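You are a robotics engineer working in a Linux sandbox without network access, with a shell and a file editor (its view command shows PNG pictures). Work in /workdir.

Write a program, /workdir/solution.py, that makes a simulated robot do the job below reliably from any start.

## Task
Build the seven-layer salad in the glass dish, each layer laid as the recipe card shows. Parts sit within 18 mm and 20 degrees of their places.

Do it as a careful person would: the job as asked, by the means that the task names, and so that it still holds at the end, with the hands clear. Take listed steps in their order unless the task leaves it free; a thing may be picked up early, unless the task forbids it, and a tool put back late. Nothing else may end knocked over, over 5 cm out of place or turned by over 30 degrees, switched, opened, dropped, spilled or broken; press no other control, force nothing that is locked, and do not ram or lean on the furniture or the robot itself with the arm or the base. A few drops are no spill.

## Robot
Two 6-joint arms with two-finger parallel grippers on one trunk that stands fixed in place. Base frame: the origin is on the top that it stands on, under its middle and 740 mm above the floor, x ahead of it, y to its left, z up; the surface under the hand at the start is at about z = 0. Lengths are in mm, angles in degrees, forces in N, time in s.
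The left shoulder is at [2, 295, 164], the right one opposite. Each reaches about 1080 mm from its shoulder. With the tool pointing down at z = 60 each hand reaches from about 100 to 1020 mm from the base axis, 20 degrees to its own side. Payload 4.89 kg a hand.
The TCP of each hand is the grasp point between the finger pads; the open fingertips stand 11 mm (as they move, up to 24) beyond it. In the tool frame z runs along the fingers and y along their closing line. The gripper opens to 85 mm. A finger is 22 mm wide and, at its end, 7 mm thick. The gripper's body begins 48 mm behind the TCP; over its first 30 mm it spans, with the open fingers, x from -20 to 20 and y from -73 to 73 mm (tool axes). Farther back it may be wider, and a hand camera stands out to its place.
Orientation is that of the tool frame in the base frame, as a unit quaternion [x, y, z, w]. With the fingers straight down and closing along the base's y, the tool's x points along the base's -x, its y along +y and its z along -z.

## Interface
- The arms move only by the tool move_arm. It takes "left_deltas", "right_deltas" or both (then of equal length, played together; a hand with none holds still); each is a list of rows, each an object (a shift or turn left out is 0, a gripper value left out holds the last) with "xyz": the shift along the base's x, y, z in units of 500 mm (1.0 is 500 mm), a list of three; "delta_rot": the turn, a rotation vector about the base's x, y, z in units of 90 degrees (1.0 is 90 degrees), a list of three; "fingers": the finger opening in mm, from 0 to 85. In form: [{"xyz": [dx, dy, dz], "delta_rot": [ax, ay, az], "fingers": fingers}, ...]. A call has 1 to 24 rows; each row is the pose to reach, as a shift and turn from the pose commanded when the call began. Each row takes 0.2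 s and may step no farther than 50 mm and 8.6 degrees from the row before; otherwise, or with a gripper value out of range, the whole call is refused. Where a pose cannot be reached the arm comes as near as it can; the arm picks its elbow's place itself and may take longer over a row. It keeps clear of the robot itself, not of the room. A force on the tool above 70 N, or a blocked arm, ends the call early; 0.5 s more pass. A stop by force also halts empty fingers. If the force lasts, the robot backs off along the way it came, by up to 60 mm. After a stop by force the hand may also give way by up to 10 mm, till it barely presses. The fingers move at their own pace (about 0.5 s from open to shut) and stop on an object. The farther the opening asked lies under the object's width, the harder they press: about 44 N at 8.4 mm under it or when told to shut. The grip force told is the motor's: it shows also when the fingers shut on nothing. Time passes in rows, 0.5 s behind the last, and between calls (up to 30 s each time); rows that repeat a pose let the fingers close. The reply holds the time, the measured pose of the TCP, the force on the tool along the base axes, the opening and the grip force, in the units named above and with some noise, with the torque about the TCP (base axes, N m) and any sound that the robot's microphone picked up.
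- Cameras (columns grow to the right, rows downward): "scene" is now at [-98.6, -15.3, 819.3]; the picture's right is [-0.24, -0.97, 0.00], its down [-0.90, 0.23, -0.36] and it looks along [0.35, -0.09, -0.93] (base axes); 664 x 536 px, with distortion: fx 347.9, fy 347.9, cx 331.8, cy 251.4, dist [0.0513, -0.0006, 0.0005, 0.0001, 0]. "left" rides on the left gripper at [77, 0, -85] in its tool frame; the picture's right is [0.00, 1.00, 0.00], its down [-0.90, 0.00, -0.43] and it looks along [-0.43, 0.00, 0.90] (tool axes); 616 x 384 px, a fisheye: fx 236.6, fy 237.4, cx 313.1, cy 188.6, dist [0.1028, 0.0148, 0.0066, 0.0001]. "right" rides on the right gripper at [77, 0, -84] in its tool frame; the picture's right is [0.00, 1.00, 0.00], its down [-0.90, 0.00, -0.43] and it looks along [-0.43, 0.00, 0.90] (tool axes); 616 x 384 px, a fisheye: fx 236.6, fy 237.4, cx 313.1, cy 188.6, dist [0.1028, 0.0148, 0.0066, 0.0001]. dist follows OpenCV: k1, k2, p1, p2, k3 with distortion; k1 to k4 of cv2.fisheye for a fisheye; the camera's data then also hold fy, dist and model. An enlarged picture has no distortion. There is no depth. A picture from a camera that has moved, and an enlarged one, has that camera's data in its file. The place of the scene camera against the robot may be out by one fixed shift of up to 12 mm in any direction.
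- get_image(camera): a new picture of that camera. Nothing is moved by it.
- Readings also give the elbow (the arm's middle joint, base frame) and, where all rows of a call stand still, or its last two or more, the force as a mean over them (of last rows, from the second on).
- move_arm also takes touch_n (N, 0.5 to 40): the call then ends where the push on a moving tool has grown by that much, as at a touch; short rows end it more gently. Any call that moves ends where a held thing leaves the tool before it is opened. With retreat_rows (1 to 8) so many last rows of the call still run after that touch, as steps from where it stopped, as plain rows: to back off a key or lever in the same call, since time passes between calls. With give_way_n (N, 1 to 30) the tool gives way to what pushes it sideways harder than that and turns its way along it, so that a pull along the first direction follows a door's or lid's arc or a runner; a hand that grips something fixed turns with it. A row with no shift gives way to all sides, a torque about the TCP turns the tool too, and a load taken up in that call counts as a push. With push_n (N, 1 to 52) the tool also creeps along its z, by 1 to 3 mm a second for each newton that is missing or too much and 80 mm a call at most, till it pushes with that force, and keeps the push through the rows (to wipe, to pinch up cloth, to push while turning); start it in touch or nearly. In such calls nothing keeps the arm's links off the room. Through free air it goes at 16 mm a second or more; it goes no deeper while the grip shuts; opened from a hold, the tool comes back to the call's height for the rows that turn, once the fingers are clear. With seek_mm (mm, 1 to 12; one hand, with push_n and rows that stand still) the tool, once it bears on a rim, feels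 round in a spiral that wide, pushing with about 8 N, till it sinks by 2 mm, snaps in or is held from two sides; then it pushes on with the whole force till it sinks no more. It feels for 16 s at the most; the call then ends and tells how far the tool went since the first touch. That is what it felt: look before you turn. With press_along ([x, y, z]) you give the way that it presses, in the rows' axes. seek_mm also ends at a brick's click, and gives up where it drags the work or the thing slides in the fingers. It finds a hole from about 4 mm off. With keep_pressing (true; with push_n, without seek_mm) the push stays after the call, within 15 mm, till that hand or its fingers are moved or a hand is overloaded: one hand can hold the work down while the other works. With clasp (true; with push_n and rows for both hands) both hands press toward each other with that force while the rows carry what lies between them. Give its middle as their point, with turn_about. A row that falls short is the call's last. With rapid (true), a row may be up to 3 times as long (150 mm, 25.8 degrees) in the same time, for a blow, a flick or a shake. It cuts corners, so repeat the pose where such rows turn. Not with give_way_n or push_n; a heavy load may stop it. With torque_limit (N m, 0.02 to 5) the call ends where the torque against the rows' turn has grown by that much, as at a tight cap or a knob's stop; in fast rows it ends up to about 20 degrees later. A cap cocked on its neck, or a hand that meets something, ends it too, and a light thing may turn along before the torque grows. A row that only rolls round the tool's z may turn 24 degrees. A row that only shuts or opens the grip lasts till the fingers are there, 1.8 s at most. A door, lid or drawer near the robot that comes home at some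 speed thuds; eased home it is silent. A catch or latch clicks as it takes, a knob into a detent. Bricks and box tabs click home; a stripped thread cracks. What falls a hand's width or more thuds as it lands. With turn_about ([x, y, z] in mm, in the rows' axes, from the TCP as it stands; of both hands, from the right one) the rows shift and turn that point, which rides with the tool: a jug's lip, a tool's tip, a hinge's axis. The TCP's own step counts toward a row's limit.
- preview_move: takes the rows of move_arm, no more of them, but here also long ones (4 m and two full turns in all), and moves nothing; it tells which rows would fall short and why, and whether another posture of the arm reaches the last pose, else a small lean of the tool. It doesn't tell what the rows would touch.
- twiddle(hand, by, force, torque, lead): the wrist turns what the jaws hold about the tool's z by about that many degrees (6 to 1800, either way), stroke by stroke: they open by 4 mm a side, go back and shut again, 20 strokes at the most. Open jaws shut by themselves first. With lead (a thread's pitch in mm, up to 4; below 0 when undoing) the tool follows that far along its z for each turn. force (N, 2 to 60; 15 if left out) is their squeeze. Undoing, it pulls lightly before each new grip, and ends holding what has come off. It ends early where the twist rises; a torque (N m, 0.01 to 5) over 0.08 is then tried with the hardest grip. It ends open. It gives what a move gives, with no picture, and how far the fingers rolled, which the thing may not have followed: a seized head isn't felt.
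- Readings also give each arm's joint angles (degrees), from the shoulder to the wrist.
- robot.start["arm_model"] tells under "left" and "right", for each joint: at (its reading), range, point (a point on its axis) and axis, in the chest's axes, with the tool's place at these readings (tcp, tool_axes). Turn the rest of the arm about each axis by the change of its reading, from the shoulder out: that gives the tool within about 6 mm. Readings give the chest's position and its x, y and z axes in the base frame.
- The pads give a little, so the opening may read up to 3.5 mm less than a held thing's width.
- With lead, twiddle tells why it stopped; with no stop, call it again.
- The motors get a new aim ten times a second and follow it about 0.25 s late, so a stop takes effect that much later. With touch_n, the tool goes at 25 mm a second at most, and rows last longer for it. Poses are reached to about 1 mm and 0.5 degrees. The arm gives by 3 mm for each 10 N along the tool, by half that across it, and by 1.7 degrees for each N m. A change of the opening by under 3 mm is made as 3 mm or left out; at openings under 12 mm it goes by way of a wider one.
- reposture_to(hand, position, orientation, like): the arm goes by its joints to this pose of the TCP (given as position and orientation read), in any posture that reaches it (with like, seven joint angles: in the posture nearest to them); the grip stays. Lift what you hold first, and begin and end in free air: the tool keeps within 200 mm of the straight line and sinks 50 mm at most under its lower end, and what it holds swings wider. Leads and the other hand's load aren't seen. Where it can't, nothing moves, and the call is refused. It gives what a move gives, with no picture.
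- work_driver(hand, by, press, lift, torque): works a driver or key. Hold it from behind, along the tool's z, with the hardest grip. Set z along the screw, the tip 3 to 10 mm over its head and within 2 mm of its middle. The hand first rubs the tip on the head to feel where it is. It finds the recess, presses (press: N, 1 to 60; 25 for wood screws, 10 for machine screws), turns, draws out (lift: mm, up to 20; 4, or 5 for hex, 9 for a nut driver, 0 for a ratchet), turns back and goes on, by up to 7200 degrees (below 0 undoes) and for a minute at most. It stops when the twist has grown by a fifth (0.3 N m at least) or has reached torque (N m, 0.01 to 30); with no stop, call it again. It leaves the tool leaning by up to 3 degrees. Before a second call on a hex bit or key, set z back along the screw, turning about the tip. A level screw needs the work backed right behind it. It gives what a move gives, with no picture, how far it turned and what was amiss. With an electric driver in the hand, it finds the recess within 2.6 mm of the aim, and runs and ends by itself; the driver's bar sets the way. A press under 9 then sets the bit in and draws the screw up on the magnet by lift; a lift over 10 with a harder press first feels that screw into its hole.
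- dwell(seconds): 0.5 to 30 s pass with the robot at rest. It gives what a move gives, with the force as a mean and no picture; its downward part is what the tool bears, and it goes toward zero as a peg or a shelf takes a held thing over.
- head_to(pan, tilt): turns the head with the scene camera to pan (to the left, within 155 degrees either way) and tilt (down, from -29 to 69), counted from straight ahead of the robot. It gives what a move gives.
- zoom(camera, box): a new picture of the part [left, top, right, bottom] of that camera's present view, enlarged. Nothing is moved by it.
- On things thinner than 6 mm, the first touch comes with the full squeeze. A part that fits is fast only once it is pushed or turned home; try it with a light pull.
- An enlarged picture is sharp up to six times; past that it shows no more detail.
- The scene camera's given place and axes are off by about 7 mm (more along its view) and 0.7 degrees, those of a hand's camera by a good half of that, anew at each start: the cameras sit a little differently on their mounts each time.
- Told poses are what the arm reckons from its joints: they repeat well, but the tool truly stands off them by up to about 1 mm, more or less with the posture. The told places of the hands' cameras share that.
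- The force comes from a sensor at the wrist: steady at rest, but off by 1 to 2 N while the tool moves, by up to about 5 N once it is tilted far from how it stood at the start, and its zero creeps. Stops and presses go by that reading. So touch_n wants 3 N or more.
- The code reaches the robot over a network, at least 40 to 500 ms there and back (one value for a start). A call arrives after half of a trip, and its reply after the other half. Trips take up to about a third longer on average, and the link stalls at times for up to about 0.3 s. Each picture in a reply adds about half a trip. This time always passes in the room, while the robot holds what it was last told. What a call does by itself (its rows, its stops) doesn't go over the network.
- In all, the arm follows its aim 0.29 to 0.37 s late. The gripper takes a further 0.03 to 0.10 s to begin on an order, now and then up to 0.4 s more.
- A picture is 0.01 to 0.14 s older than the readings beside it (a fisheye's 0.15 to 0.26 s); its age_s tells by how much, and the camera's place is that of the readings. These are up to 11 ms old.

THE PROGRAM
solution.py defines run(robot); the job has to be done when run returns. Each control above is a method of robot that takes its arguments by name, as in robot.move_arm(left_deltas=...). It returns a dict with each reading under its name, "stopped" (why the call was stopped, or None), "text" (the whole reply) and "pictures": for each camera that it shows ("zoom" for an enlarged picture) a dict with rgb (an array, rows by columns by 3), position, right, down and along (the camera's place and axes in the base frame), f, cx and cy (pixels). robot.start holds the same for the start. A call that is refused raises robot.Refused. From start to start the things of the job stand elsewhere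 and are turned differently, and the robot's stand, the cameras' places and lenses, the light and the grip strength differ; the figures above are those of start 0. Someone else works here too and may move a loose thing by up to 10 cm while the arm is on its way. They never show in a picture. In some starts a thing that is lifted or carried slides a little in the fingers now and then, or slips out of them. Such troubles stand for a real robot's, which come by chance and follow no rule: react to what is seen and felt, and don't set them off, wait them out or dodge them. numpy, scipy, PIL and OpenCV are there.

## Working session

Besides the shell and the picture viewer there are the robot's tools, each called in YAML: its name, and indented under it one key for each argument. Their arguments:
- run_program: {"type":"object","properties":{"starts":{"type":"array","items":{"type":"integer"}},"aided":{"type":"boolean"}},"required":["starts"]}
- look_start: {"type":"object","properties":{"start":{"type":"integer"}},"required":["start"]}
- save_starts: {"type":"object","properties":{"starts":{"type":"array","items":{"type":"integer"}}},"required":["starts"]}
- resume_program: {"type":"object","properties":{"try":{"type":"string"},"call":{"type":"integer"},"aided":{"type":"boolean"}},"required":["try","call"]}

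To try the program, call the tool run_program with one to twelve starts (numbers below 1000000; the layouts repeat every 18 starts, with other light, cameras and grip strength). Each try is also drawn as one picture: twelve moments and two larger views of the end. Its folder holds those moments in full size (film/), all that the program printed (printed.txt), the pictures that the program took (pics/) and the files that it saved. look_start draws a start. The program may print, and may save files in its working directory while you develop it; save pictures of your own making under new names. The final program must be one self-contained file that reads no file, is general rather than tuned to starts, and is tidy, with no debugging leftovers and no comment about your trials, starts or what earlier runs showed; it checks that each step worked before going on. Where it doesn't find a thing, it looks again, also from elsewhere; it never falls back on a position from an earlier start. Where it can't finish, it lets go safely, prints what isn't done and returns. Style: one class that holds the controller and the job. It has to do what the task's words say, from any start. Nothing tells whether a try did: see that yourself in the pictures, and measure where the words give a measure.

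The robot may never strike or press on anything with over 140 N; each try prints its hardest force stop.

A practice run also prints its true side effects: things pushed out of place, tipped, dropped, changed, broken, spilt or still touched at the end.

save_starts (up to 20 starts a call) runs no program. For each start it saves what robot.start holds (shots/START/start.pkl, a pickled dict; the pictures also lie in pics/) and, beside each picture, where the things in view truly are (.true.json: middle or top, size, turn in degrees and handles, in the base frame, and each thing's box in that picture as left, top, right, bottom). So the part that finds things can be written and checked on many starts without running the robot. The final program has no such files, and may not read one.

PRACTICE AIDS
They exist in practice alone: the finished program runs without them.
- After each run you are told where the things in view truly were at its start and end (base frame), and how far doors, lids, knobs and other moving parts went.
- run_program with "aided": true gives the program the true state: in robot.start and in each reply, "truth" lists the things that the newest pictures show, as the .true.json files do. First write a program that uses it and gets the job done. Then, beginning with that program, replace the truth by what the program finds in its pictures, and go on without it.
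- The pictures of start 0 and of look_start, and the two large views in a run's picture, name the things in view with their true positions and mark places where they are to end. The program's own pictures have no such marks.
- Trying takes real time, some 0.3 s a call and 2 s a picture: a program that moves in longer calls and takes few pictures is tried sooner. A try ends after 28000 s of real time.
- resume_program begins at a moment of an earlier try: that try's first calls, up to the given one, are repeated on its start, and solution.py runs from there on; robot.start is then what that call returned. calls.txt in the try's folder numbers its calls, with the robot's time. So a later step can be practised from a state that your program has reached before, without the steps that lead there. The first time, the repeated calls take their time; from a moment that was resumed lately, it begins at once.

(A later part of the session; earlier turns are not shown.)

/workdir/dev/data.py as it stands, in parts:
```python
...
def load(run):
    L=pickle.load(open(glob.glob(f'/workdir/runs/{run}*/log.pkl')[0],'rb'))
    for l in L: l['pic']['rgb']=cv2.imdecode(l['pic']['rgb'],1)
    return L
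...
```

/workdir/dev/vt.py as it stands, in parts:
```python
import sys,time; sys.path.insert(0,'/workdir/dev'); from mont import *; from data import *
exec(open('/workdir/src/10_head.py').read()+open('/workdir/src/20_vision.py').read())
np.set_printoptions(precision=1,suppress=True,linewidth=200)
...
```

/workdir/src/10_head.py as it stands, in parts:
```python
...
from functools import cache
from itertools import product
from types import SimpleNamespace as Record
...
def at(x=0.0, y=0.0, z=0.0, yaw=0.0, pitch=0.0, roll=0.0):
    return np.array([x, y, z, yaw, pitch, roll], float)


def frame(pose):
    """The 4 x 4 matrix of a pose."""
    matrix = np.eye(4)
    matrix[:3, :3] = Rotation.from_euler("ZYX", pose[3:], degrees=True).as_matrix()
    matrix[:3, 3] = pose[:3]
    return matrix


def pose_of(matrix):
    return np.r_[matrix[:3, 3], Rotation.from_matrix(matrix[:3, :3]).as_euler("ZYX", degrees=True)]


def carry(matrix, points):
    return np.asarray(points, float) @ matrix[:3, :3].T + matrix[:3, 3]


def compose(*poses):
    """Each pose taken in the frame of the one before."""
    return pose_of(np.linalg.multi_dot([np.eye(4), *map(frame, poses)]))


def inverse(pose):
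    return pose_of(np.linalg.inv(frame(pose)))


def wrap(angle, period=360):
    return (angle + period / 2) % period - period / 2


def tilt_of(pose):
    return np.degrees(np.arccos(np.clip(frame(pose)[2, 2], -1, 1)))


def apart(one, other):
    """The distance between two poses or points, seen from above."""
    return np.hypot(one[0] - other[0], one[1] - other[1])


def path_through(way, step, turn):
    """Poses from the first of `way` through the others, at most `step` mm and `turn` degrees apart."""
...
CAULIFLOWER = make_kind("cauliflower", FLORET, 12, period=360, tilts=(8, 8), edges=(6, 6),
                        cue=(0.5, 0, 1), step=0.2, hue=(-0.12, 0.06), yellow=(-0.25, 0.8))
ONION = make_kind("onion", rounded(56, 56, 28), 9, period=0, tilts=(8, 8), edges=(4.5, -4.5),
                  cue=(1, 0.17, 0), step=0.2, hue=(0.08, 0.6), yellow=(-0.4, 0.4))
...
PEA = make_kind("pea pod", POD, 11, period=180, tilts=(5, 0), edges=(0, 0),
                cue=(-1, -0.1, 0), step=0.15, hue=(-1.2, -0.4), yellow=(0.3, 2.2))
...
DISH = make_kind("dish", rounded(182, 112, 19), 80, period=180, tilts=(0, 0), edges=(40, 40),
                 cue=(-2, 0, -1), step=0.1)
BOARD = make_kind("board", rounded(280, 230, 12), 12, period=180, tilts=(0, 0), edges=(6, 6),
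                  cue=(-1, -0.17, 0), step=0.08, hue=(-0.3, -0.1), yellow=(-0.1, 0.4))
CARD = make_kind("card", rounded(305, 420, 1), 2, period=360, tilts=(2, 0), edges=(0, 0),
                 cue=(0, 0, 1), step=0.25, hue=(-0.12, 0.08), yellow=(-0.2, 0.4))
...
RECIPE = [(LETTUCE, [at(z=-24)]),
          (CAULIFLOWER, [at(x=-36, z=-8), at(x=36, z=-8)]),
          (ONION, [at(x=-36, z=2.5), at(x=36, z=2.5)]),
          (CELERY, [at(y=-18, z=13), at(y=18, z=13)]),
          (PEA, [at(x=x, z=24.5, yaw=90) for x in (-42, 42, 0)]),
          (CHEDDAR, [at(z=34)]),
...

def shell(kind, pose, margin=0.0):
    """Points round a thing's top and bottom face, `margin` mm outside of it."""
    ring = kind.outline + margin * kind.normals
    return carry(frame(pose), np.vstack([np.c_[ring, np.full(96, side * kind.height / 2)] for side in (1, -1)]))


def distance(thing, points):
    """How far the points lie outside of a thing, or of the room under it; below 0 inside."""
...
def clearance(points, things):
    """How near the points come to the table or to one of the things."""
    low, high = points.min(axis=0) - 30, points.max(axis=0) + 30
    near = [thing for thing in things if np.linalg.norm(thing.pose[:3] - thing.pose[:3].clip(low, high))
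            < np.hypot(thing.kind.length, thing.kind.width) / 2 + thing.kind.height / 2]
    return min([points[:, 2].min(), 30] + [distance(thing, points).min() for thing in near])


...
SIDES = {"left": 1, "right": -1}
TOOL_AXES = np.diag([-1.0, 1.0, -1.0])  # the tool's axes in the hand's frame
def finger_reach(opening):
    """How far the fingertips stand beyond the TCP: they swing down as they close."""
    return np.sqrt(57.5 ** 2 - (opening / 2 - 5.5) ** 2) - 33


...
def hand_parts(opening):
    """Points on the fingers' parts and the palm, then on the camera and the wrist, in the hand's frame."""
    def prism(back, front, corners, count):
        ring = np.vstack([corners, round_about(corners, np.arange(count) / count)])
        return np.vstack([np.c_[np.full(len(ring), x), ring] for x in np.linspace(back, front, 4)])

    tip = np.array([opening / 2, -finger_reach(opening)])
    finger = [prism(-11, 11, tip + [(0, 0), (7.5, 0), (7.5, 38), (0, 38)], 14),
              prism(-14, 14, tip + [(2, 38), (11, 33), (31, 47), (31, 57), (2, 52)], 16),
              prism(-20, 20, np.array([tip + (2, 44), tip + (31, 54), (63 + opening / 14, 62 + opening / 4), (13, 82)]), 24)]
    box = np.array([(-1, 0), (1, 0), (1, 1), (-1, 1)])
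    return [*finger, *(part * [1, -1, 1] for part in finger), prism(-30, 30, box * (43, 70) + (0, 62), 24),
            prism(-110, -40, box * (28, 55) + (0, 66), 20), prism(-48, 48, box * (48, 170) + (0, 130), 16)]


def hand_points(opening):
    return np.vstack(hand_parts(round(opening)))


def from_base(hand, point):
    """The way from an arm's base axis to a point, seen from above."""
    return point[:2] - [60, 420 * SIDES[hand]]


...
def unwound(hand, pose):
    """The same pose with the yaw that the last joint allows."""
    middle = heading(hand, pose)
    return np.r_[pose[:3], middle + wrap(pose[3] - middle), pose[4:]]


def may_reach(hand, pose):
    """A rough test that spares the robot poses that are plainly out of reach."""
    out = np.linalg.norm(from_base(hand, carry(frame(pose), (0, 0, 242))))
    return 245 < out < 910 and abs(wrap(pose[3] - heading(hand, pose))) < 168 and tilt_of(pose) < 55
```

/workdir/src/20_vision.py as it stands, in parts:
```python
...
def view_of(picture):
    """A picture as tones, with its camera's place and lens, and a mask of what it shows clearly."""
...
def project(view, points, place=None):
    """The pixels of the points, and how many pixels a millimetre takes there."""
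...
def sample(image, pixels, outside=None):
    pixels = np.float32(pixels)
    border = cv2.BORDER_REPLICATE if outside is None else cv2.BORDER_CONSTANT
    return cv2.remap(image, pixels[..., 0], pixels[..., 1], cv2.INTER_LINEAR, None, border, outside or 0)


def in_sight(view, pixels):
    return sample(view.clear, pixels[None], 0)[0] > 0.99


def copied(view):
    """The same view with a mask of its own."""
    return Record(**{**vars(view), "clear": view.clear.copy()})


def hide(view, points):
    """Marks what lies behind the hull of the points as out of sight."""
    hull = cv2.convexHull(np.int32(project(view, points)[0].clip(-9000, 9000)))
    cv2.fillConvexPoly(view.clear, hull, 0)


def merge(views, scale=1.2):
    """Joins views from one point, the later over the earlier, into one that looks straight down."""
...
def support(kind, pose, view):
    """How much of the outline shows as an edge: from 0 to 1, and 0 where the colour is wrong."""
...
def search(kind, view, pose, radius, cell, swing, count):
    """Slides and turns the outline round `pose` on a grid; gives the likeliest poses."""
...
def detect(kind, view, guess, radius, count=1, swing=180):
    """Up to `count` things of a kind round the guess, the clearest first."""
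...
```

View /workdir/tmp/a.png

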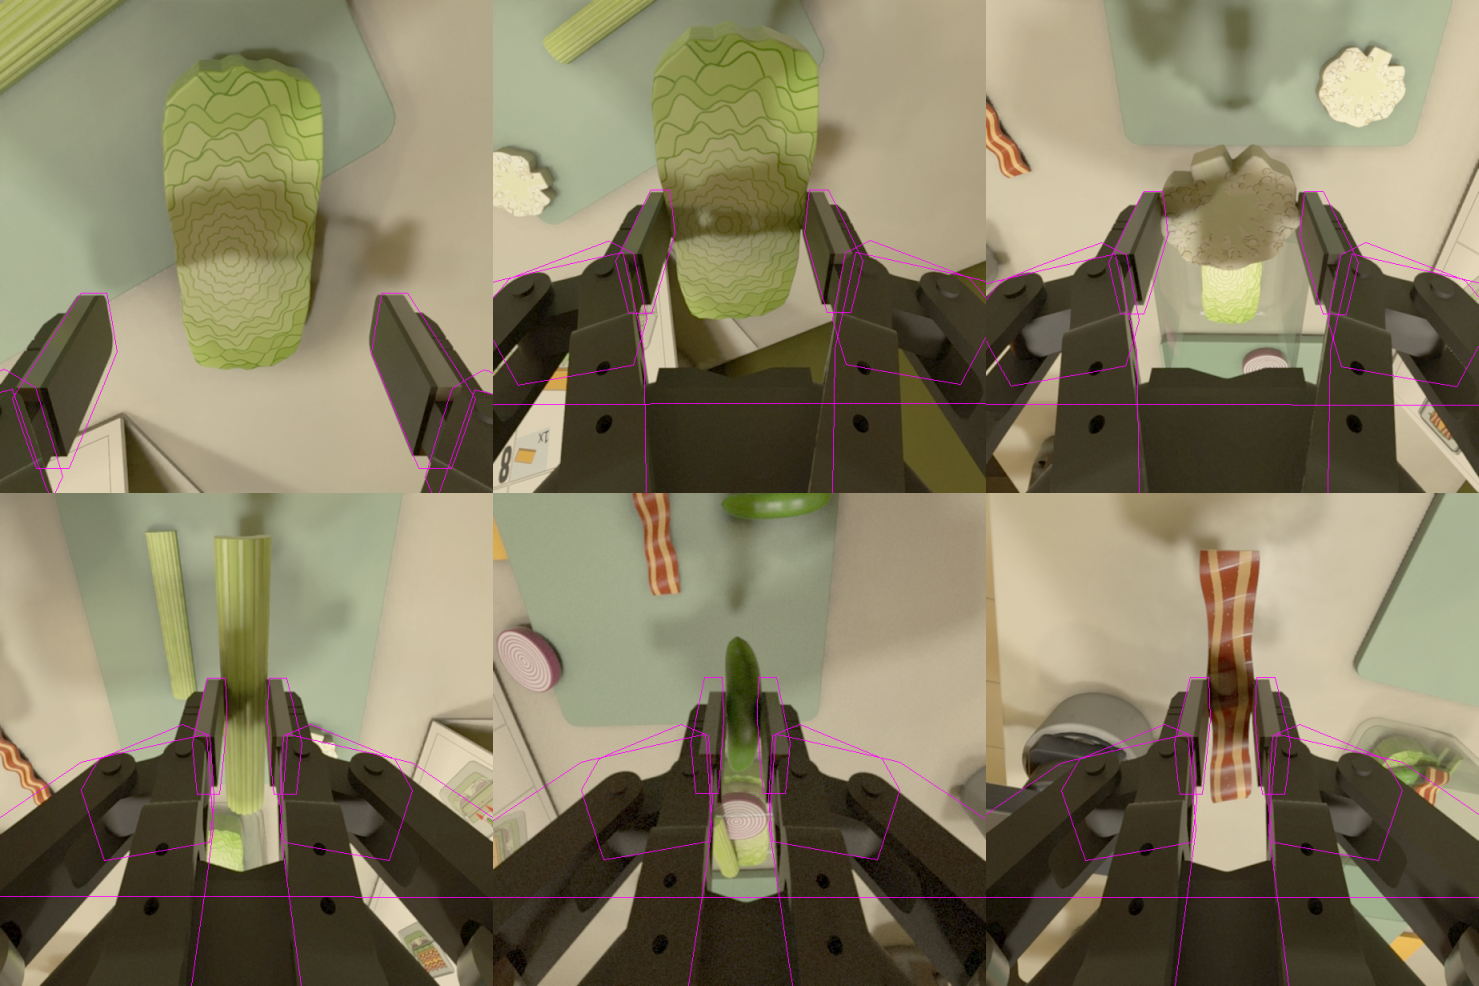

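```bash
cd /workdir; python3 - <<'E'
s=open('src/10_head.py').read()
s=s.replace("[(2, 38), (11, 33), (31, 47), (31, 57), (2, 52)], 16)","[(2, 38), (7, 19), (12, 24), (13, 37), (30, 49), (30, 57), (2, 52)], 18)").replace("box * (43, 70) + (0, 62)","box * (43, 75) + (0, 57)")
open('src/10_head.py','w').write(s)
E
cat > src/30_job.py <<'E'


# ------------------------------------------------------------------- the job

class SaladMaker:
    """One arm works while the other is swung back. A step that fails raises RuntimeError."""

    def __init__(self, robot):
        self.robot = robot
        self.readings = dict(robot.start)
        self.hand = None  # the hand that is out over the table
        self.whites = {}  # the tones of the table in each camera
        self.mounts = {}  # how each hand camera sits off its told place
        self.scene_shift = at()  # what the scene camera's places lack
        self.dish = self.card = None
        self.boards, self.loose = [], []
        self.laid = []  # the pieces that are in their places, in the dish's frame
        self.held = None  # the piece between the fingers, in the hand's frame

    # ---- moving

    def pose(self):
        turn = Rotation.from_quat(self.readings[f"{self.hand}_orientation"]).as_matrix() @ TOOL_AXES
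        angles = Rotation.from_matrix(turn).as_euler("ZYX", degrees=True)
        return unwound(self.hand, np.r_[self.readings[f"{self.hand}_position"], angles])

    def opening(self):
        return self.readings[f"{self.hand}_width"]

    def rows(self, path, **more):
        """The poses of a path as the rows of a call for the working hand."""
        now = self.pose()
        turns = [Rotation.from_matrix(frame(pose)[:3, :3] @ frame(now)[:3, :3].T) for pose in path]
        return {f"{self.hand}_deltas": [
            {"xyz": ((pose - now)[:3] / 500).tolist(), "delta_rot": (turn.as_rotvec(degrees=True) / 90).tolist(), **more}
            for pose, turn in zip(path, turns)]}

    def move(self, *way, step=45, feel=False, **more):
        """Moves through the poses. With `feel` it ends at a touch, and tells whether it met none."""
        path = path_through([self.pose(), *(unwound(self.hand, pose) for pose in way)], step, 8.2)
        path.append(path[-1])
        for first in range(0, len(path), 21):
            guard = {"touch_n": 4} if feel else {}
            self.readings.update(self.robot.move_arm(**self.rows(path[first:first + 21], **more), **guard))
            self.check_load()
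            if self.readings["stopped"]:
                if feel:
                    return False
                raise RuntimeError(self.readings["stopped"])
        if np.linalg.norm((self.pose() - path[-1])[:3]) > 8:
            raise RuntimeError(f"the {self.hand} arm fell short")
        return True

    def set_fingers(self, opening):
        rows = self.rows([self.pose()] * 2, fingers=float(np.clip(opening, 0, 85)))
        self.readings.update(self.robot.move_arm(**rows))

    def check_load(self):
        if self.held and self.opening() < self.held.opening - 4:
            piece, self.held = self.held.piece, None
            piece.pose = at(*self.pose()[:2], z=12)
            piece.fallen = True
            raise RuntimeError(f"the {piece.kind.name} slipped out")

    def obstacles(self, but=None):
        laid = [Record(kind=piece.kind, pose=compose(self.dish.pose, piece.pose)) for piece in self.laid]
        things = [self.dish, self.card, *self.boards, *self.loose, *laid]
        return [thing for thing in things if thing and thing is not but]

    def reaches(self, *way):
        """Asks the robot whether the arm can go through these poses."""
        path = path_through([self.pose(), *(unwound(self.hand, pose) for pose in way)], 500, 60)
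        return "every row is in reach" in self.robot.preview_move(**self.rows(path[:24]))["text"]

    def route(self, goal, *beyond):
        """A free way to the goal that the arm can go and then go on from, or None."""
        start, goal, things = self.pose(), unwound(self.hand, goal), self.obstacles()
        points = hand_points(self.opening())
        if self.held:
            points = np.vstack([points, shell(self.held.kind, self.held.pose)])
        needed = min(15, *(clearance(carry(frame(pose), points), things) - 2 for pose in (start, goal)))
        over_start, over_goal = (pose + at(z=max(0, 150 - pose[2])) for pose in (start, goal))
        hub = (280, 0, 230)
        for way in ([goal], [over_start, over_goal, goal],
                    [over_start, np.r_[hub, start[3:]], np.r_[hub, goal[3:]], over_goal, goal]):
            if all(clearance(carry(frame(pose), points), things) >= needed
                   for pose in path_through([start, *way], 20, 10)) and self.reaches(*way, *beyond):
                return way
        return None

    def travel(self, goal, **more):
        way = self.route(goal)
        if way is None:
            raise RuntimeError(f"the {self.hand} hand has no free way")
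        self.move(*way, **more)

    def way_back(self):
        """The poses from the table's front to behind the arm's base."""
        side = SIDES[self.hand]
        return [at(x, y * side, 300, yaw * side) for x, y, yaw in ((200, 170, -45), (0, 160, -85), (-420, 260, -145))]

    def park(self):
        """Swings the working arm back, out of the other's way and the scene camera's view."""
        if self.hand:
            gate, *behind = self.way_back()
            self.move(*(self.route(gate) or [self.pose() + at(z=100), gate]), *behind)
            self.hand = None

    def use(self, hand):
        if hand != self.hand:
            self.park()
            self.hand = hand
            self.move(*self.way_back()[1::-1], fingers=85.0)
        if hand not in self.mounts:
            self.calibrate()

    def clear_table(self):
        """Takes both hands from where they start to behind their bases."""
        for self.hand, side in SIDES.items():
            self.move(self.pose() + at(z=max(0, 330 - self.pose()[2])), at(380, 280 * side, 330, -15 * side))
        for self.hand in SIDES:
            self.move(*self.way_back())
        self.hand = None

    # ---- seeing

    def balance(self, camera, views):
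        """Takes the table's colour out of the views; it is measured the first time."""
        if camera not in self.whites:
            ground = np.array(list(product(range(0, 600, 10), range(-500, 500, 10), [0])))
            for thing in self.obstacles():
                ground = ground[distance(thing, ground) > 25]
            seen = [(view, project(view, ground)[0]) for view in views]
            shades = np.vstack([sample(view.tones, pixels[None])[0][in_sight(view, pixels)] for view, pixels in seen])
            lit = shades[shades[:, 2] >= np.percentile(shades[:, 2], 60)]
            self.whites[camera] = np.median(lit, axis=0) * np.float32([1, 1, 0])
        for view in views:
            view.tones -= self.whites[camera]

    def picture(self):
        """The working hand's view, less what its own fingers hide."""
        view = view_of(self.robot.get_image(camera=self.hand)["pictures"][self.hand])
        view.place = view.place @ self.mounts.get(self.hand, np.eye(4))
        for part in hand_parts(round(self.opening()))[:-2]:
            hide(view, carry(frame(self.pose()), part))
        return view

    def look(self):
        view = self.picture()
        self.balance(self.hand, [view])
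        return view

    def survey(self):
        """Finds everything that is not laid yet in enlarged pictures of the scene camera."""
        self.park()
        views = [view_of(self.robot.get_image(camera="scene")["pictures"]["scene"])]
        for spot in product((100, 370), (-350, 0, 350), [0]):
            middle, scale = project(views[0], spot)
            box = (middle + np.outer([-200, 200], [scale, scale])).clip(0, views[0].clear.shape[::-1])
            views.append(view_of(self.robot.zoom(camera="scene", box=box.astype(int).ravel().tolist())["pictures"]["zoom"]))
        view = merge(views)
        self.balance("scene", [view])

        def find(kind, guess, radius, count=1, swing=180):
            things, eye = detect(kind, view, guess, radius, count, swing), view.place[:3, 3]
            for thing in things:
                hide(view if kind is not BOARD else beside_boards, shell(kind, thing.pose, 3))
                thing.pose[:3] += (thing.pose[:3] - eye) * (guess[2] - thing.pose[2]) / (thing.pose[2] - eye[2])
                thing.pose += self.scene_shift
            return things

        self.card, = find(CARD, at(560, 0, 133, pitch=-60), 250, swing=25) or [self.card]
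        whole, beside_boards = view, copied(view)
        self.boards = find(BOARD, at(250, 0, 6), 560, count=2)
        view = beside_boards
        self.dish = self.same_way(find(DISH, at(280, 0, 40), 320))
        view = whole
        if self.dish:
            hide(view, shell(DISH, self.dish.pose - self.scene_shift, -6))
        strays = [piece for piece in self.loose if self.in_dish(piece)]
        known, self.loose = self.loose, list(strays)
        for kind, slots in RECIPE:
            count = len(slots) - sum(piece.kind is kind for piece in self.laid + strays)
            for piece in find(kind, at(250, 0, 9 + kind.height / 2), 640, count) if count > 0 else []:
                piece.setbacks = next((old.setbacks for old in known if old.kind is kind and apart(old.pose, piece.pose) < 30), [])
                piece.fallen = False
                self.loose.append(piece)

    def same_way(self, dishes):
        """The dish that was found, turned as it was known; at first with its -y side toward the robot."""
        for dish in dishes:
            known = self.dish.pose[3] if self.dish else -45
            dish.pose[3] = known + wrap(dish.pose[3] - known, 180)
            return dish
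        return self.dish

    def in_dish(self, piece):
        x, y, _ = np.abs(carry(np.linalg.inv(frame(self.dish.pose)), piece.pose[:3]))
        return x < DISH.length / 2 and y < DISH.width / 2

    def stand(self, poses):
        """Goes to the first of the poses that is free and in reach; tells whether there was one."""
        points, things = hand_points(self.opening()), self.obstacles()
        free = (pose for pose in poses
                if may_reach(self.hand, pose) and clearance(carry(frame(pose), points), things) > 18)
        for pose in islice(free, 8):
            way = self.route(pose)
            if way:
                return self.move(*way)
        return False

    def look_at(self, target, aside=0, height=135, ahead=15):
        """A view of the target from above, the camera `aside` along the target's y."""
        options = []
        for turn, rise, back in product((0, 180, 90, 270, 45, 135, 225, 315), (0, 45), (0, 45)):
            pose = compose(at(*target[:2], height + rise, target[3]), at(y=aside, yaw=turn), at(x=ahead - back))
            swing = abs(unwound(self.hand, pose)[3] - self.pose()[3])
            options.append((swing + 2 * (rise + back) + 200 * (turn % 180 > 0), len(options), pose))
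        if not self.stand(pose for _, _, pose in sorted(options)):
            raise RuntimeError(f"the {self.hand} hand cannot get a view")
        return self.look()

    def calibrate(self):
        """Finds the dish and the true place of the hand's camera from views on four sides."""
        side, views = SIDES[self.hand], []
        for yaw, pitch, roll in ((45, 0, 0), (-15, 15, 0), (-75, 0, 15), (-135, -15, 0)):
            aim = at(*self.dish.pose[:2], 60, yaw * side, pitch, roll)
            if self.stand(compose(aim + at(yaw=turn), at(x=15, z=rise)) for rise in (120, 170) for turn in (0, 20, -20)):
                views.append(self.picture())
        if len(views) < 3:
            raise RuntimeError(f"the {self.hand} hand cannot get round the dish")
        self.balance(self.hand, views)
        found = [self.same_way([dish]) for view in views for dish in detect(DISH, view, self.dish.pose, 60, swing=15)]
        if len(found) < 3:
            raise RuntimeError("the dish is not where it was seen")
        told = views[0].place
        pose = np.median([dish.pose for dish in found], axis=0) * [1, 1, 0, 1, 0, 0] + at(z=40)
        pose = fit(DISH, pose, views, at(20, 20, yaw=10), (8, 5, 3, 2, 1.5), at(4, 4, 4, 0.5, 0.5, 0.5))
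        if np.median([support(DISH, pose, view) for view in views]) < 0.5:
            raise RuntimeError("the views of the dish do not agree")
        if not self.mounts:
            self.scene_shift = at(*(pose - self.dish.pose)[:2])
            for thing in self.obstacles():
                thing.pose = thing.pose + self.scene_shift
        self.mounts[self.hand] = np.linalg.inv(told) @ views[0].place
        self.dish.pose = pose

    def track_dish(self, view):
        """Brings the dish's pose up to date; tells whether the view shows it."""
        slack = at(20, 20, yaw=10)
        poses = [fit(DISH, self.dish.pose, [view], slack, (4, 3, 2))]
        if support(DISH, poses[0], view) < 0.6:
            poses += [fit(DISH, pose, [view], slack) for pose in search(DISH, view, self.dish.pose, 120, 2.5, 40, 3)]
        scores = [support(DISH, pose, view) for pose in poses]
        if max(scores) >= SEEN:
            self.dish.pose = poses[np.argmax(scores)]
        return max(scores) >= SEEN

    def track_held(self, view):
        """Brings the pose of the held piece up to date, and hides it in the view."""
        kind, hand, own = self.held.kind, frame(self.pose()), copied(view)
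        own.place = np.linalg.inv(hand) @ view.place
        slack = at(8, 1, 2, 10 * (kind is CAULIFLOWER), 6, 6 * (kind is CAULIFLOWER))
        starts = [self.held.pose + at(x=shift) for shift in (0, -12, 12, -24, 24, -36, 36) if abs(shift) < kind.length / 3]
        poses = [fit(kind, pose, [own], slack, (7, 4, 2.5)) for pose in starts]
        scores = [support(kind, pose, own) - 0.002 * apart(pose, self.held.pose) for pose in poses]
        if max(scores) >= max(SEEN, support(kind, self.held.pose, own) + 0.05):
            self.held.pose = poses[np.argmax(scores)]
        hide(view, carry(hand, shell(kind, self.held.pose, 3)))

    def masked(self, view, piece):
        """The view without the things that could be taken for the piece."""
        view = copied(view)
        for thing in self.obstacles(but=piece):
            if thing.kind is CARD or (thing.kind is piece.kind and apart(thing.pose, piece.pose) > 15):
                hide(view, shell(thing.kind, thing.pose))
        return view

    def refine(self, piece, views, radius):
        """Finds a piece round its last place and fits it to the views; tells whether they show it."""
        kind, views = piece.kind, [self.masked(view, piece) for view in views]
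        found = detect(kind, views[-1], piece.pose * [1, 1, 1, 1, 0, 0], radius, swing=180 if radius > 30 else 20)
        if not found:
            return False
        pose = fit(kind, found[0].pose, views, kind.slack * [1, 1, 1, 1, 2, 2], (8, 5, 3, 2, 1.5))
        if min(support(kind, pose, view) for view in views) < SEEN:
            return False
        piece.pose = self.settled(piece, pose)
        return True

    def settled(self, piece, pose):
        """The pose with a slight tilt taken out, resting on what is under it."""
        if tilt_of(pose) < 3.5:
            pose = pose * [1, 1, 1, 1, 0, 0]
        under = np.vstack([piece.kind.outline * share for share in np.linspace(0.1, 0.95, 6)])
        under = carry(frame(pose), np.c_[under, np.full(len(under), -piece.kind.height / 2)])
        gap = clearance(under, [thing for thing in self.obstacles(but=piece) if thing not in self.loose])
        return pose - at(z=gap if abs(gap) < 6 else 0)

    def inspect(self, piece):
        """Measures a piece and what lies round it from two sides; tells whether it is there."""
        views = [self.look_at(piece.pose, -55)]
        if not (self.refine(piece, views, 25) or self.refine(piece, views, 130)):
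            return False
        views.append(self.look_at(piece.pose, 55))
        for board in self.boards:
            if distance(board, piece.pose[None, :3])[0] < 120:
                board.pose = fit(BOARD, board.pose, views, at(8, 8, yaw=1.5), (12, 8, 4, 2))
        for other in self.loose:
            if other is not piece and distance(other, piece.pose[None, :3])[0] < 80:
                self.refine(other, views, 20)
        if not self.refine(piece, views, 25):
            raise RuntimeError(f"the two views of the {piece.kind.name} do not agree")
        return True

    # ---- taking and laying

    def grips(self, piece):
        """The free ways to take a piece, the plainest first."""
        kind, things = piece.kind, self.obstacles(but=piece)
        turns = range(0, 360, {ONION.name: 20, CAULIFLOWER.name: 90, PEA.name: 90}.get(kind.name, 180))
        shifts = [shift for shift in (0, -14, 14, -28, 28) if abs(shift) < kind.length / 4 - 2]
        deepest = min(kind.height - 1.5, 9)
        options = []
        for turn, shift, pitch, levelled, less, spare in product(
                turns, shifts, (0, -12, 12, -25, 25, -38, 38), (0, 0.6), (0, 1.5, 3), (20, 12, 6)):
            cost = (abs(wrap(piece.pose[3] + turn - self.pose()[3])) / 90 + abs(shift) / 4 + abs(pitch) / 4
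                    + 3 * levelled + 2 * less + 36 / spare + 6 * (turn % 180 > 0 and kind is not ONION))
            options.append((cost, turn, shift, pitch, levelled, deepest - less, spare))
        for _, turn, shift, pitch, levelled, depth, spare in sorted(options):
            width = np.ptp(kind.outline @ [-np.sin(np.radians(turn)), np.cos(np.radians(turn))])
            opening, slope = min(width + spare, 85), compose(piece.pose, at(yaw=turn))[5]
            if levelled and abs(slope) < 6:
                continue
            pose = compose(piece.pose, at(shift, 0, kind.height / 2 - depth, turn, pitch, -levelled * slope),
                           at(x=-np.clip(pitch / 2.5, -11, 11), z=finger_reach(width - 2)))
            sweep = [(0, width - 2), (0, (width + opening) / 2), (0, opening), (12, opening), (45, opening)]
            if may_reach(self.hand, pose) and all(
                    clearance(carry(frame(pose), hand_points(span) + (0, 0, back)), things) > 0.9 for back, span in sweep):
                hold = compose(inverse(pose), piece.pose, at(yaw=turn if kind is ONION else 0))
                yield Record(piece=piece, kind=kind, pose=hold, taken=pose, width=width, opening=opening,
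                             posture=(turn, pitch))

    def placings(self, grip, slot):
        """The hand's poses that let the gripped piece down on its slot, the least drop first."""
        options, things, points = [], self.obstacles(but=grip.piece), hand_points(grip.width + 5)
        for turn in range(0, 360, grip.kind.period or 90):
            pose = compose(self.dish.pose, slot + at(yaw=turn), inverse(grip.pose))
            if may_reach(self.hand, pose):
                for drop in range(30, -1, -1):
                    if clearance(carry(frame(pose + at(z=drop - 1)), points), things) < 0.5 or drop == 0:
                        swing = abs(unwound(self.hand, pose)[3] - self.pose()[3])
                        options += [(drop + swing / 40, turn, pose + at(z=drop))] * (drop < 30)
                        break
        return [pose for _, _, pose in sorted(options)]

    def over_dish(self, pose):
        return pose + at(z=max(30, 128 - pose[2]))

    def plan(self, piece, slot):
        """A grip with which the hand can both take the piece and lay it, and the way to above it."""
        refused = set()
        for grip in self.grips(piece):
            if grip.posture not in refused:
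                hover, lifted = compose(grip.taken, at(z=45)), grip.taken + at(z=max(40, 135 - grip.taken[2]))
                for placing in self.placings(grip, slot):
                    way = self.route(hover, grip.taken, lifted, self.over_dish(placing), placing)
                    if way:
                        return grip, way
                refused.add(grip.posture)
                if len(refused) > 11:
                    break
        raise RuntimeError(f"the {self.hand} hand has no free grip on the {piece.kind.name}")

    def take(self, piece, slot):
        grip, way = self.plan(piece, slot)
        self.move(*way, fingers=float(grip.opening))
        view = self.masked(self.look(), piece)
        seen = fit(piece.kind, piece.pose, [view], piece.kind.slack * [1, 1, 0, 1, 0, 0])
        if support(piece.kind, seen, view) < SEEN or apart(seen, piece.pose) > 5:
            raise RuntimeError(f"the {piece.kind.name} is no longer where it was seen")
        if not (self.move(compose(grip.taken, at(z=12)), step=5, feel=True) and self.move(grip.taken, step=2.5, feel=True)):
            if np.linalg.norm((self.pose() - grip.taken)[:3]) > 3:
                raise RuntimeError(f"a finger met something beside the {piece.kind.name}")
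            self.move(compose(self.pose(), at(z=2)))
        self.set_fingers(grip.width - 9)
        if not grip.width - 6 < self.opening() < grip.width + 6:
            self.set_fingers(grip.opening)
            raise RuntimeError(f"the fingers missed the {piece.kind.name}")
        self.held, grip.opening = grip, self.opening()
        self.loose.remove(piece)
        self.move(self.pose() + at(z=15), step=8)
        self.move(grip.taken + at(z=max(40, 135 - grip.taken[2])), step=30)
        self.track_held(self.look())

    def aim(self, slot):
        """Looks at the held piece and the dish; gives the pose to let go at, and whether the dish showed."""
        view = self.look()
        self.track_held(view)
        shown = self.track_dish(view)
        placings = self.placings(self.held, slot)
        if not placings:
            raise RuntimeError(f"the {self.held.kind.name} cannot be laid as it is held")
        return min(placings, key=lambda pose: abs(wrap(pose[3] - self.pose()[3]))), shown

    def lay(self, slot):
        """Carries the held piece to its slot and lets it go there."""
        placing = next((pose for pose in self.placings(self.held, slot) if self.route(self.over_dish(pose), pose)), None)
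        if placing is None:
            raise RuntimeError(f"the {self.held.kind.name} cannot be brought to the dish")
        for _ in range(4):
            self.travel(self.over_dish(placing))
            placing, shown = self.aim(slot)
            if not shown:
                self.find_dish()
                placing = self.aim(slot)[0]
            if apart(placing, self.pose()) > 20:
                continue
            self.move(self.over_dish(placing))
            if self.move(placing + at(z=10), step=5, feel=True):
                placing = self.aim(slot)[0]
                if apart(placing, self.pose()) < 5 and abs(wrap(placing - self.pose())[3:]).max() < 8:
                    self.move(placing, step=2, feel=True)
                    return self.let_go()
            self.move(self.over_dish(self.pose()), step=20)
        raise RuntimeError(f"the {self.held.kind.name} does not go down into the dish")

    def let_go(self):
        """Opens a little and rises; the piece counts as loose until it has been seen in its place."""
        grip, self.held = self.held, None
        grip.piece.pose = compose(self.pose(), grip.pose)
        self.loose.append(grip.piece)
        self.set_fingers(max(grip.width + 5, self.opening() + 5))
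        self.move(self.pose() + at(z=12), step=6)
        self.move(self.over_dish(self.pose()), step=25)

    def find_dish(self):
        for height in (190, 280):
            view = self.look_at(self.dish.pose, height=height, ahead=40)
            if self.held:
                self.track_held(view)
            if self.track_dish(view):
                return view
        raise RuntimeError("the dish is not where it was seen")

    def review(self, kind, slots):
        """Looks into the dish and sorts what is there of a layer into laid pieces and strays."""
        view = self.find_dish()
        self.laid = [piece for piece in self.laid if piece.kind is not kind]
        self.loose = [piece for piece in self.loose if piece.kind is not kind or not self.in_dish(piece)]
        middle = compose(self.dish.pose, at(z=slots[0][2]))
        for piece in detect(kind, view, middle, 75, len(slots)):
            piece.pose = fit(kind, piece.pose, [view], kind.slack * [1, 1, 0.2, 1, 0.3, 0.3])
            own = compose(inverse(self.dish.pose), piece.pose)
            slot = min(slots, key=lambda slot: apart(slot, own))
            if apart(slot, own) < 10 and abs(wrap(own[3] - slot[3], kind.period or 1e-3)) < 12:
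                self.laid.append(Record(kind=kind, pose=np.r_[own[:2], slot[2], own[3], 0, 0], slot=slot))
            elif self.in_dish(piece):
                piece.setbacks, piece.fallen = [], False
                self.loose.append(piece)

    # ---- the order of things

    def hand_cost(self, hand, piece):
        out = np.linalg.norm(from_base(hand, piece.pose))
        return (10 * max(0, 265 - out) + 0.5 * max(0, out - 700) + 10 * max(0, out - 880)
                + 30 * (hand != self.hand) + 150 * piece.setbacks.count(hand) - 500 * self.in_dish(piece))

    def recover(self):
        """Puts back what is held and brings the hand up."""
        if self.hand is None:
            return
        if self.pose()[2] < 125:
            self.move(compose(self.pose(), at(z=15)), self.over_dish(compose(self.pose(), at(z=15))), step=20)
        if self.held:
            spot = compose(self.held.piece.pose, inverse(self.held.pose))
            self.travel(self.over_dish(spot))
            self.move(spot + at(z=1), step=4, feel=True)
            self.let_go()

    def add_piece(self, kind, slots, slot):
        pieces = [piece for piece in self.loose if piece.kind is kind]
        if not pieces:
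            self.survey()
            return
        hand, piece = min(product(SIDES, pieces), key=lambda choice: self.hand_cost(*choice))
        piece.setbacks.append(hand)
        self.use(hand)
        if not self.inspect(piece):
            self.loose.remove(piece)
            self.survey()
            return
        try:
            self.take(piece, slot)
            self.lay(slot)
        finally:
            if not self.held and not any(other is piece for other in self.loose):
                self.loose.append(piece)
        self.review(kind, slots)

    def open_slots(self, slots):
        return [slot for slot in slots if not any(piece.slot is slot for piece in self.laid)]

    def build(self):
        self.clear_table()
        self.survey()
        for kind, slots in RECIPE:
            for _ in range(len(slots) + 5):
                if not self.open_slots(slots):
                    break
                try:
                    self.add_piece(kind, slots, self.open_slots(slots)[0])
                except RuntimeError as setback:
                    print(f"Setback: {setback}.")
                    self.recover()
                    if any(piece.fallen for piece in self.loose):
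                        self.review(kind, slots)
                        for piece in self.loose:
                            piece.fallen = False
            if self.open_slots(slots):
                print(f"Not done: the {kind.name} layer and those above it.")
                break
        self.park()


def run(robot):
    SaladMaker(robot).build()
E
sed -i 's/from itertools import product/from itertools import islice, product/' src/10_head.py
cat > dev/hook.py <<'E'


# ---- development harness (not part of the final program)
import pickle, time, traceback
NAMES={'lettuce':'iceberg slab','cauliflower':'cauliflower slice','onion':'onion slice','celery':'celery stick','pea pod':'pea pod','cheddar':'cheddar slice','bacon':'bacon rasher','dish':'glass dish','board':'prep board','card':'recipe card'}
np.set_printoptions(precision=1,suppress=True,linewidth=250)
class Spy:
    def __init__(s,r): s.r=r; s.start=r.start; s.Refused=r.Refused; s.calls=[]; s.truth=[]; s.t=0; s.lines=[]
    def __getattr__(s,n):
        def f(**k):
            r=getattr(s.r,n)(**k); s.t=r.get('time_s',s.t)
            if r.get('pictures'): s.truth=r.get('truth') or []
            c={a:b for a,b in r.items() if a!='pictures'}
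            c['pictures']={a:{x:(cv2.imencode('.png',y)[1] if x=='rgb' else y) for x,y in p.items()} for a,p in (r.get('pictures') or {}).items()}
            s.calls.append((n,k,c))
            if n=='preview_move' and 'every row' not in r['text']: s.log('    preview:',r['text'][:150].replace('\n',' '))
            if n=='move_arm' and (r['stopped'] or 'reach' in r['text']): s.log('    move:',r['stopped'],[l[:140] for l in r['text'].split('\n') if 'reach' in l],{a:b for a,b in r.items() if 'contact' in a})
            if n=='move_arm' and 'sound' in r['text']: s.log('    sound:',[l for l in r['text'].split('\n') if 'sound' in l])
            return r
        return f
    def log(s,*a): s.lines.append(f'{len(s.calls):4d} {s.t:5.0f} '+' '.join(map(str,a)))
class Dev(SaladMaker):
    def err(s,kind,pose):
        T=[t for t in s.robot.truth if t['name']==NAMES[kind.name]]
        if not T: return f'at {pose}'
        t=min(T,key=lambda t:apart(t['centre'],pose)); y=t['yaw']+(90 if kind is PEA else 0)
        return f"at {pose} ERR {pose[:3]-t['centre']} yaw {wrap(pose[3]-y,kind.period or 1e-6):.1f} tilt {tilt_of(pose):.0f}/{t['tilt']}"
    def snap(s,tag,**k):
        import copy
        s.snaps.append(dict(tag=tag,call=len(s.robot.calls),**k,state=copy.deepcopy({a:dump(b) for a,b in vars(s).items() if a not in('robot','snaps','readings')})))
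    def survey(s):
        super().survey(); s.robot.log('survey',' '.join(f'{p.kind.name[:4]}{p.score*100:.0f}' for p in [s.dish,s.card,*s.boards,*s.loose] if p and hasattr(p,'score')))
    def calibrate(s):
        super().calibrate(); s.robot.log('calib',s.hand,pose_of(s.mounts[s.hand]),'shift',s.scene_shift[:2],'white',s.whites[s.hand]*100,s.err(DISH,s.dish.pose))
    def inspect(s,p):
        s.robot.log('==',p.kind.name,s.hand,p.pose); s.snap('inspect',piece=dump(p)); r=super().inspect(p); s.robot.log('  inspect',r,s.err(p.kind,p.pose)); return r
    def plan(s,p,slot):
        s.snap('plan',piece=dump(p),slot=slot); t=time.process_time(); g,w=super().plan(p,slot); s.robot.log('  plan',g.taken,'hold',g.pose,f'open {g.opening:.0f} {time.process_time()-t:.1f}s'); return g,w
    def set_fingers(s,o):
        super().set_fingers(o); s.robot.log(f'  fingers {o:.1f}->',s.opening(),s.readings[s.hand+'_finger_force'],s.readings[s.hand+'_contact_force'],'z',s.pose()[2])
    def track_held(s,v):
        s.snap('held'); own=copied(v); super().track_held(v); w=compose(s.pose(),s.held.pose)
        s.robot.log('  held',s.held.pose,f'sup {support(s.held.kind,w,own):.2f} w {s.opening()} f {s.readings[s.hand+"_finger_force"]}',s.err(s.held.kind,w).split(']',1)[1])
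    def track_dish(s,v):
        s.snap('dish'); r=super().track_dish(v); s.robot.log('  dish',r,f'sup {support(DISH,s.dish.pose,v):.2f}',s.err(DISH,s.dish.pose)); return r
    def review(s,k,slots):
        s.snap('review',kind=k.name); super().review(k,slots)
        for p in s.laid:
            if p.kind is k: s.robot.log('  laid',p.pose[[0,1,3]],s.err(k,compose(s.dish.pose,p.pose)).split(']',1)[1])
        for p in s.loose:
            if s.in_dish(p): s.robot.log('  STRAY',s.err(p.kind,p.pose))
    def recover(s):
        s.robot.log('  SETBACK',traceback.format_exc().strip().split('\n')[-1][:170]); super().recover()
def dump(o):
    if isinstance(o,list): return [dump(x) for x in o]
    if isinstance(o,Record): return {'_kind':o.name} if hasattr(o,'outline') else {'_rec':{a:dump(b) for a,b in vars(o).items()}}
    return o
def run(robot):
    spy=Spy(robot); d=Dev(spy); d.snaps=[]
    try: d.build()
    except Exception: spy.log(traceback.format_exc()); print(traceback.format_exc()[-900:])
    finally:
        pickle.dump(dict(calls=spy.calls,snaps=d.snaps,start={k:v for k,v in robot.start.items() if k!='pictures'}),open('log.pkl','wb')); open('trace.txt','w').write('\n'.join(spy.lines)+'\n')
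E
cat > dev/mk.sh <<'E'
#!/bin/bash
cd /workdir; cat src/*.py > solution.py; [ "$1" = final ] || cat dev/hook.py >> solution.py; python3 -c "import ast;ast.parse(open('solution.py').read())" && wc -l solution.py
E
chmod +x dev/mk.sh; dev/mk.sh
```

```text
1035 solution.py
```

```bash
cd /workdir; python3 - <<'E'
s=open('src/30_job.py').read()
s=s.replace("self.loose.remove(piece)","self.loose = without(self.loose, piece)")
s=s.replace("[thing for thing in self.obstacles(but=piece) if thing not in self.loose]","without(self.obstacles(), *self.loose)")
s=s.replace('''            if not self.held and not any(other is piece for other in self.loose):
                self.loose.append(piece)
''','''            self.loose = without(self.loose, piece) + [piece] * (not self.held)
''')
s=s.replace('''        things = [self.dish, self.card, *self.boards, *self.loose, *laid]
        return [thing for thing in things if thing and thing is not but]''','''        return without([self.dish, self.card, *self.boards, *self.loose, *laid], None, but)''')
open('src/30_job.py','w').write(s)
s=open('src/10_head.py').read()
s=s.replace('''def shell(''','''def without(things, *others):
    return [thing for thing in things if not any(thing is other for other in others)]


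def shell(''')
open('src/10_head.py','w').write(s)
E
dev/mk.sh; cat > dev/replay.py <<'E'
import sys,pickle,glob,cv2,numpy as np
class End(Exception): pass
class Replay:
    Refused=ValueError
    def __init__(s,run):
        d=pickle.load(open(glob.glob(f'/workdir/runs/*{run}/log.pkl')[-1],'rb')); s.start=d['start']; s.calls=d['calls']; s.i=0
    def __getattr__(s,n):
        def f(**k):
            if s.i>=len(s.calls) or s.calls[s.i][0]!=n: raise End(f'replay ends at {s.i}: {n}')
            c=dict(s.calls[s.i][2]); s.i+=1
            c['pictures']={a:{**p,'rgb':cv2.imdecode(p['rgb'],1)} for a,p in c['pictures'].items()}; return c
        return f
if __name__=='__main__':
    import os; os.chdir('/workdir/tmp'); exec(open('/workdir/solution.py').read()); run(Replay(sys.argv[1])); print(open('trace.txt').read())
E
```

```text
1037 solution.py
```

run_program:
  starts: [1013]
  aided: true

```text
start 1013: the program ran to its end; ended at 820 s after 654 calls; force stops 0; side effects: none; picture: runs/010_start1013/film.png
truly, at the start (base frame, mm): glass dish middle [292.0, -61.0, 40.0], turned 15.0 degrees; iceberg slab middle [439.0, 307.0, 22.0], turned 82.0 degrees; cauliflower slice middle [429.0, 73.0, 18.0], turned 50.0 degrees; cauliflower slice middle [241.0, 93.0, 18.0], turned -104.0 degrees; onion slice middle [402.0, -239.0, 17.0], turned -67.0 degrees; onion slice middle [265.0, -278.0, 17.0], turned 141.0 degrees; celery stick middle [351.0, 118.0, 18.0], turned -94.0 degrees; celery stick middle [266.0, 229.0, 18.0], turned 75.0 degrees; pea pod middle [256.0, -345.0, 18.0], turned -102.0 degrees; pea pod middle [416.0, -378.0, 18.0], turned 15.0 degrees; pea pod middle [262.0, -483.0, 18.0], turned -8.0 degrees; cheddar slice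 middle [419.0, -491.0, 16.0], turned 145.0 degrees; bacon rasher middle [329.0, -412.0, 16.0], turned -95.0 degrees; bacon rasher middle [49.0, 250.0, 4.0], turned -52.0 degrees; recipe card middle [594.0, -39.0, 133.0], turned -92.0 degrees; prep board middle [327.0, -366.0, 6.0], turned -96.0 degrees
truly, at the end (base frame, mm): glass dish middle [291.0, -61.0, 40.0], turned 15.0 degrees; iceberg slab middle [291.0, -61.0, 16.0], turned 15.0 degrees; cauliflower slice middle [325.0, -49.0, 32.0], turned 20.0 degrees; cauliflower slice middle [258.0, -71.0, 32.0], turned 11.0 degrees; onion slice middle [322.0, -52.0, 42.0], turned -51.0 degrees; onion slice middle [249.0, -72.0, 42.0], turned 155.0 degrees; celery stick middle [287.0, -44.0, 53.0], turned -165.0 degrees; celery stick middle [296.0, -78.0, 53.0], turned 14.0 degrees; pea pod middle [332.0, -45.0, 64.0], turned -164.0 degrees; pea pod middle [250.0, -73.0, 64.0], turned 15.0 degrees; pea pod middle [262.0, -483.0, 18.0], turned -8.0 degrees; cheddar slice middle [419.0, -491.0, 16.0], turned 145.0 degrees; bacon rasher middle [329.0, -412.0, 16.0], turned -95.0 degrees; bacon rasher middle [49.0, 250.0, 4.0], turned -52.0 degrees
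Setback: the fingers missed the lettuce.
Setback: the cauliflower does not go down into the dish.
Setback: the cauliflower does not go down into the dish.
Setback: the cauliflower does not go down into the dish.
Setback: the cauliflower does not go down into the dish.
Setback: the onion does not go down into the dish.
Setback: the pea pod does not go down into the dish.
Setback: the right hand cannot get a view.
Setback: the left hand cannot get a view.
Setback: the right hand cannot get a view.
Setback: the left hand cannot get a view.
Setback: the right hand cannot get a view.
Not done: the pea pod layer and those above it.
```

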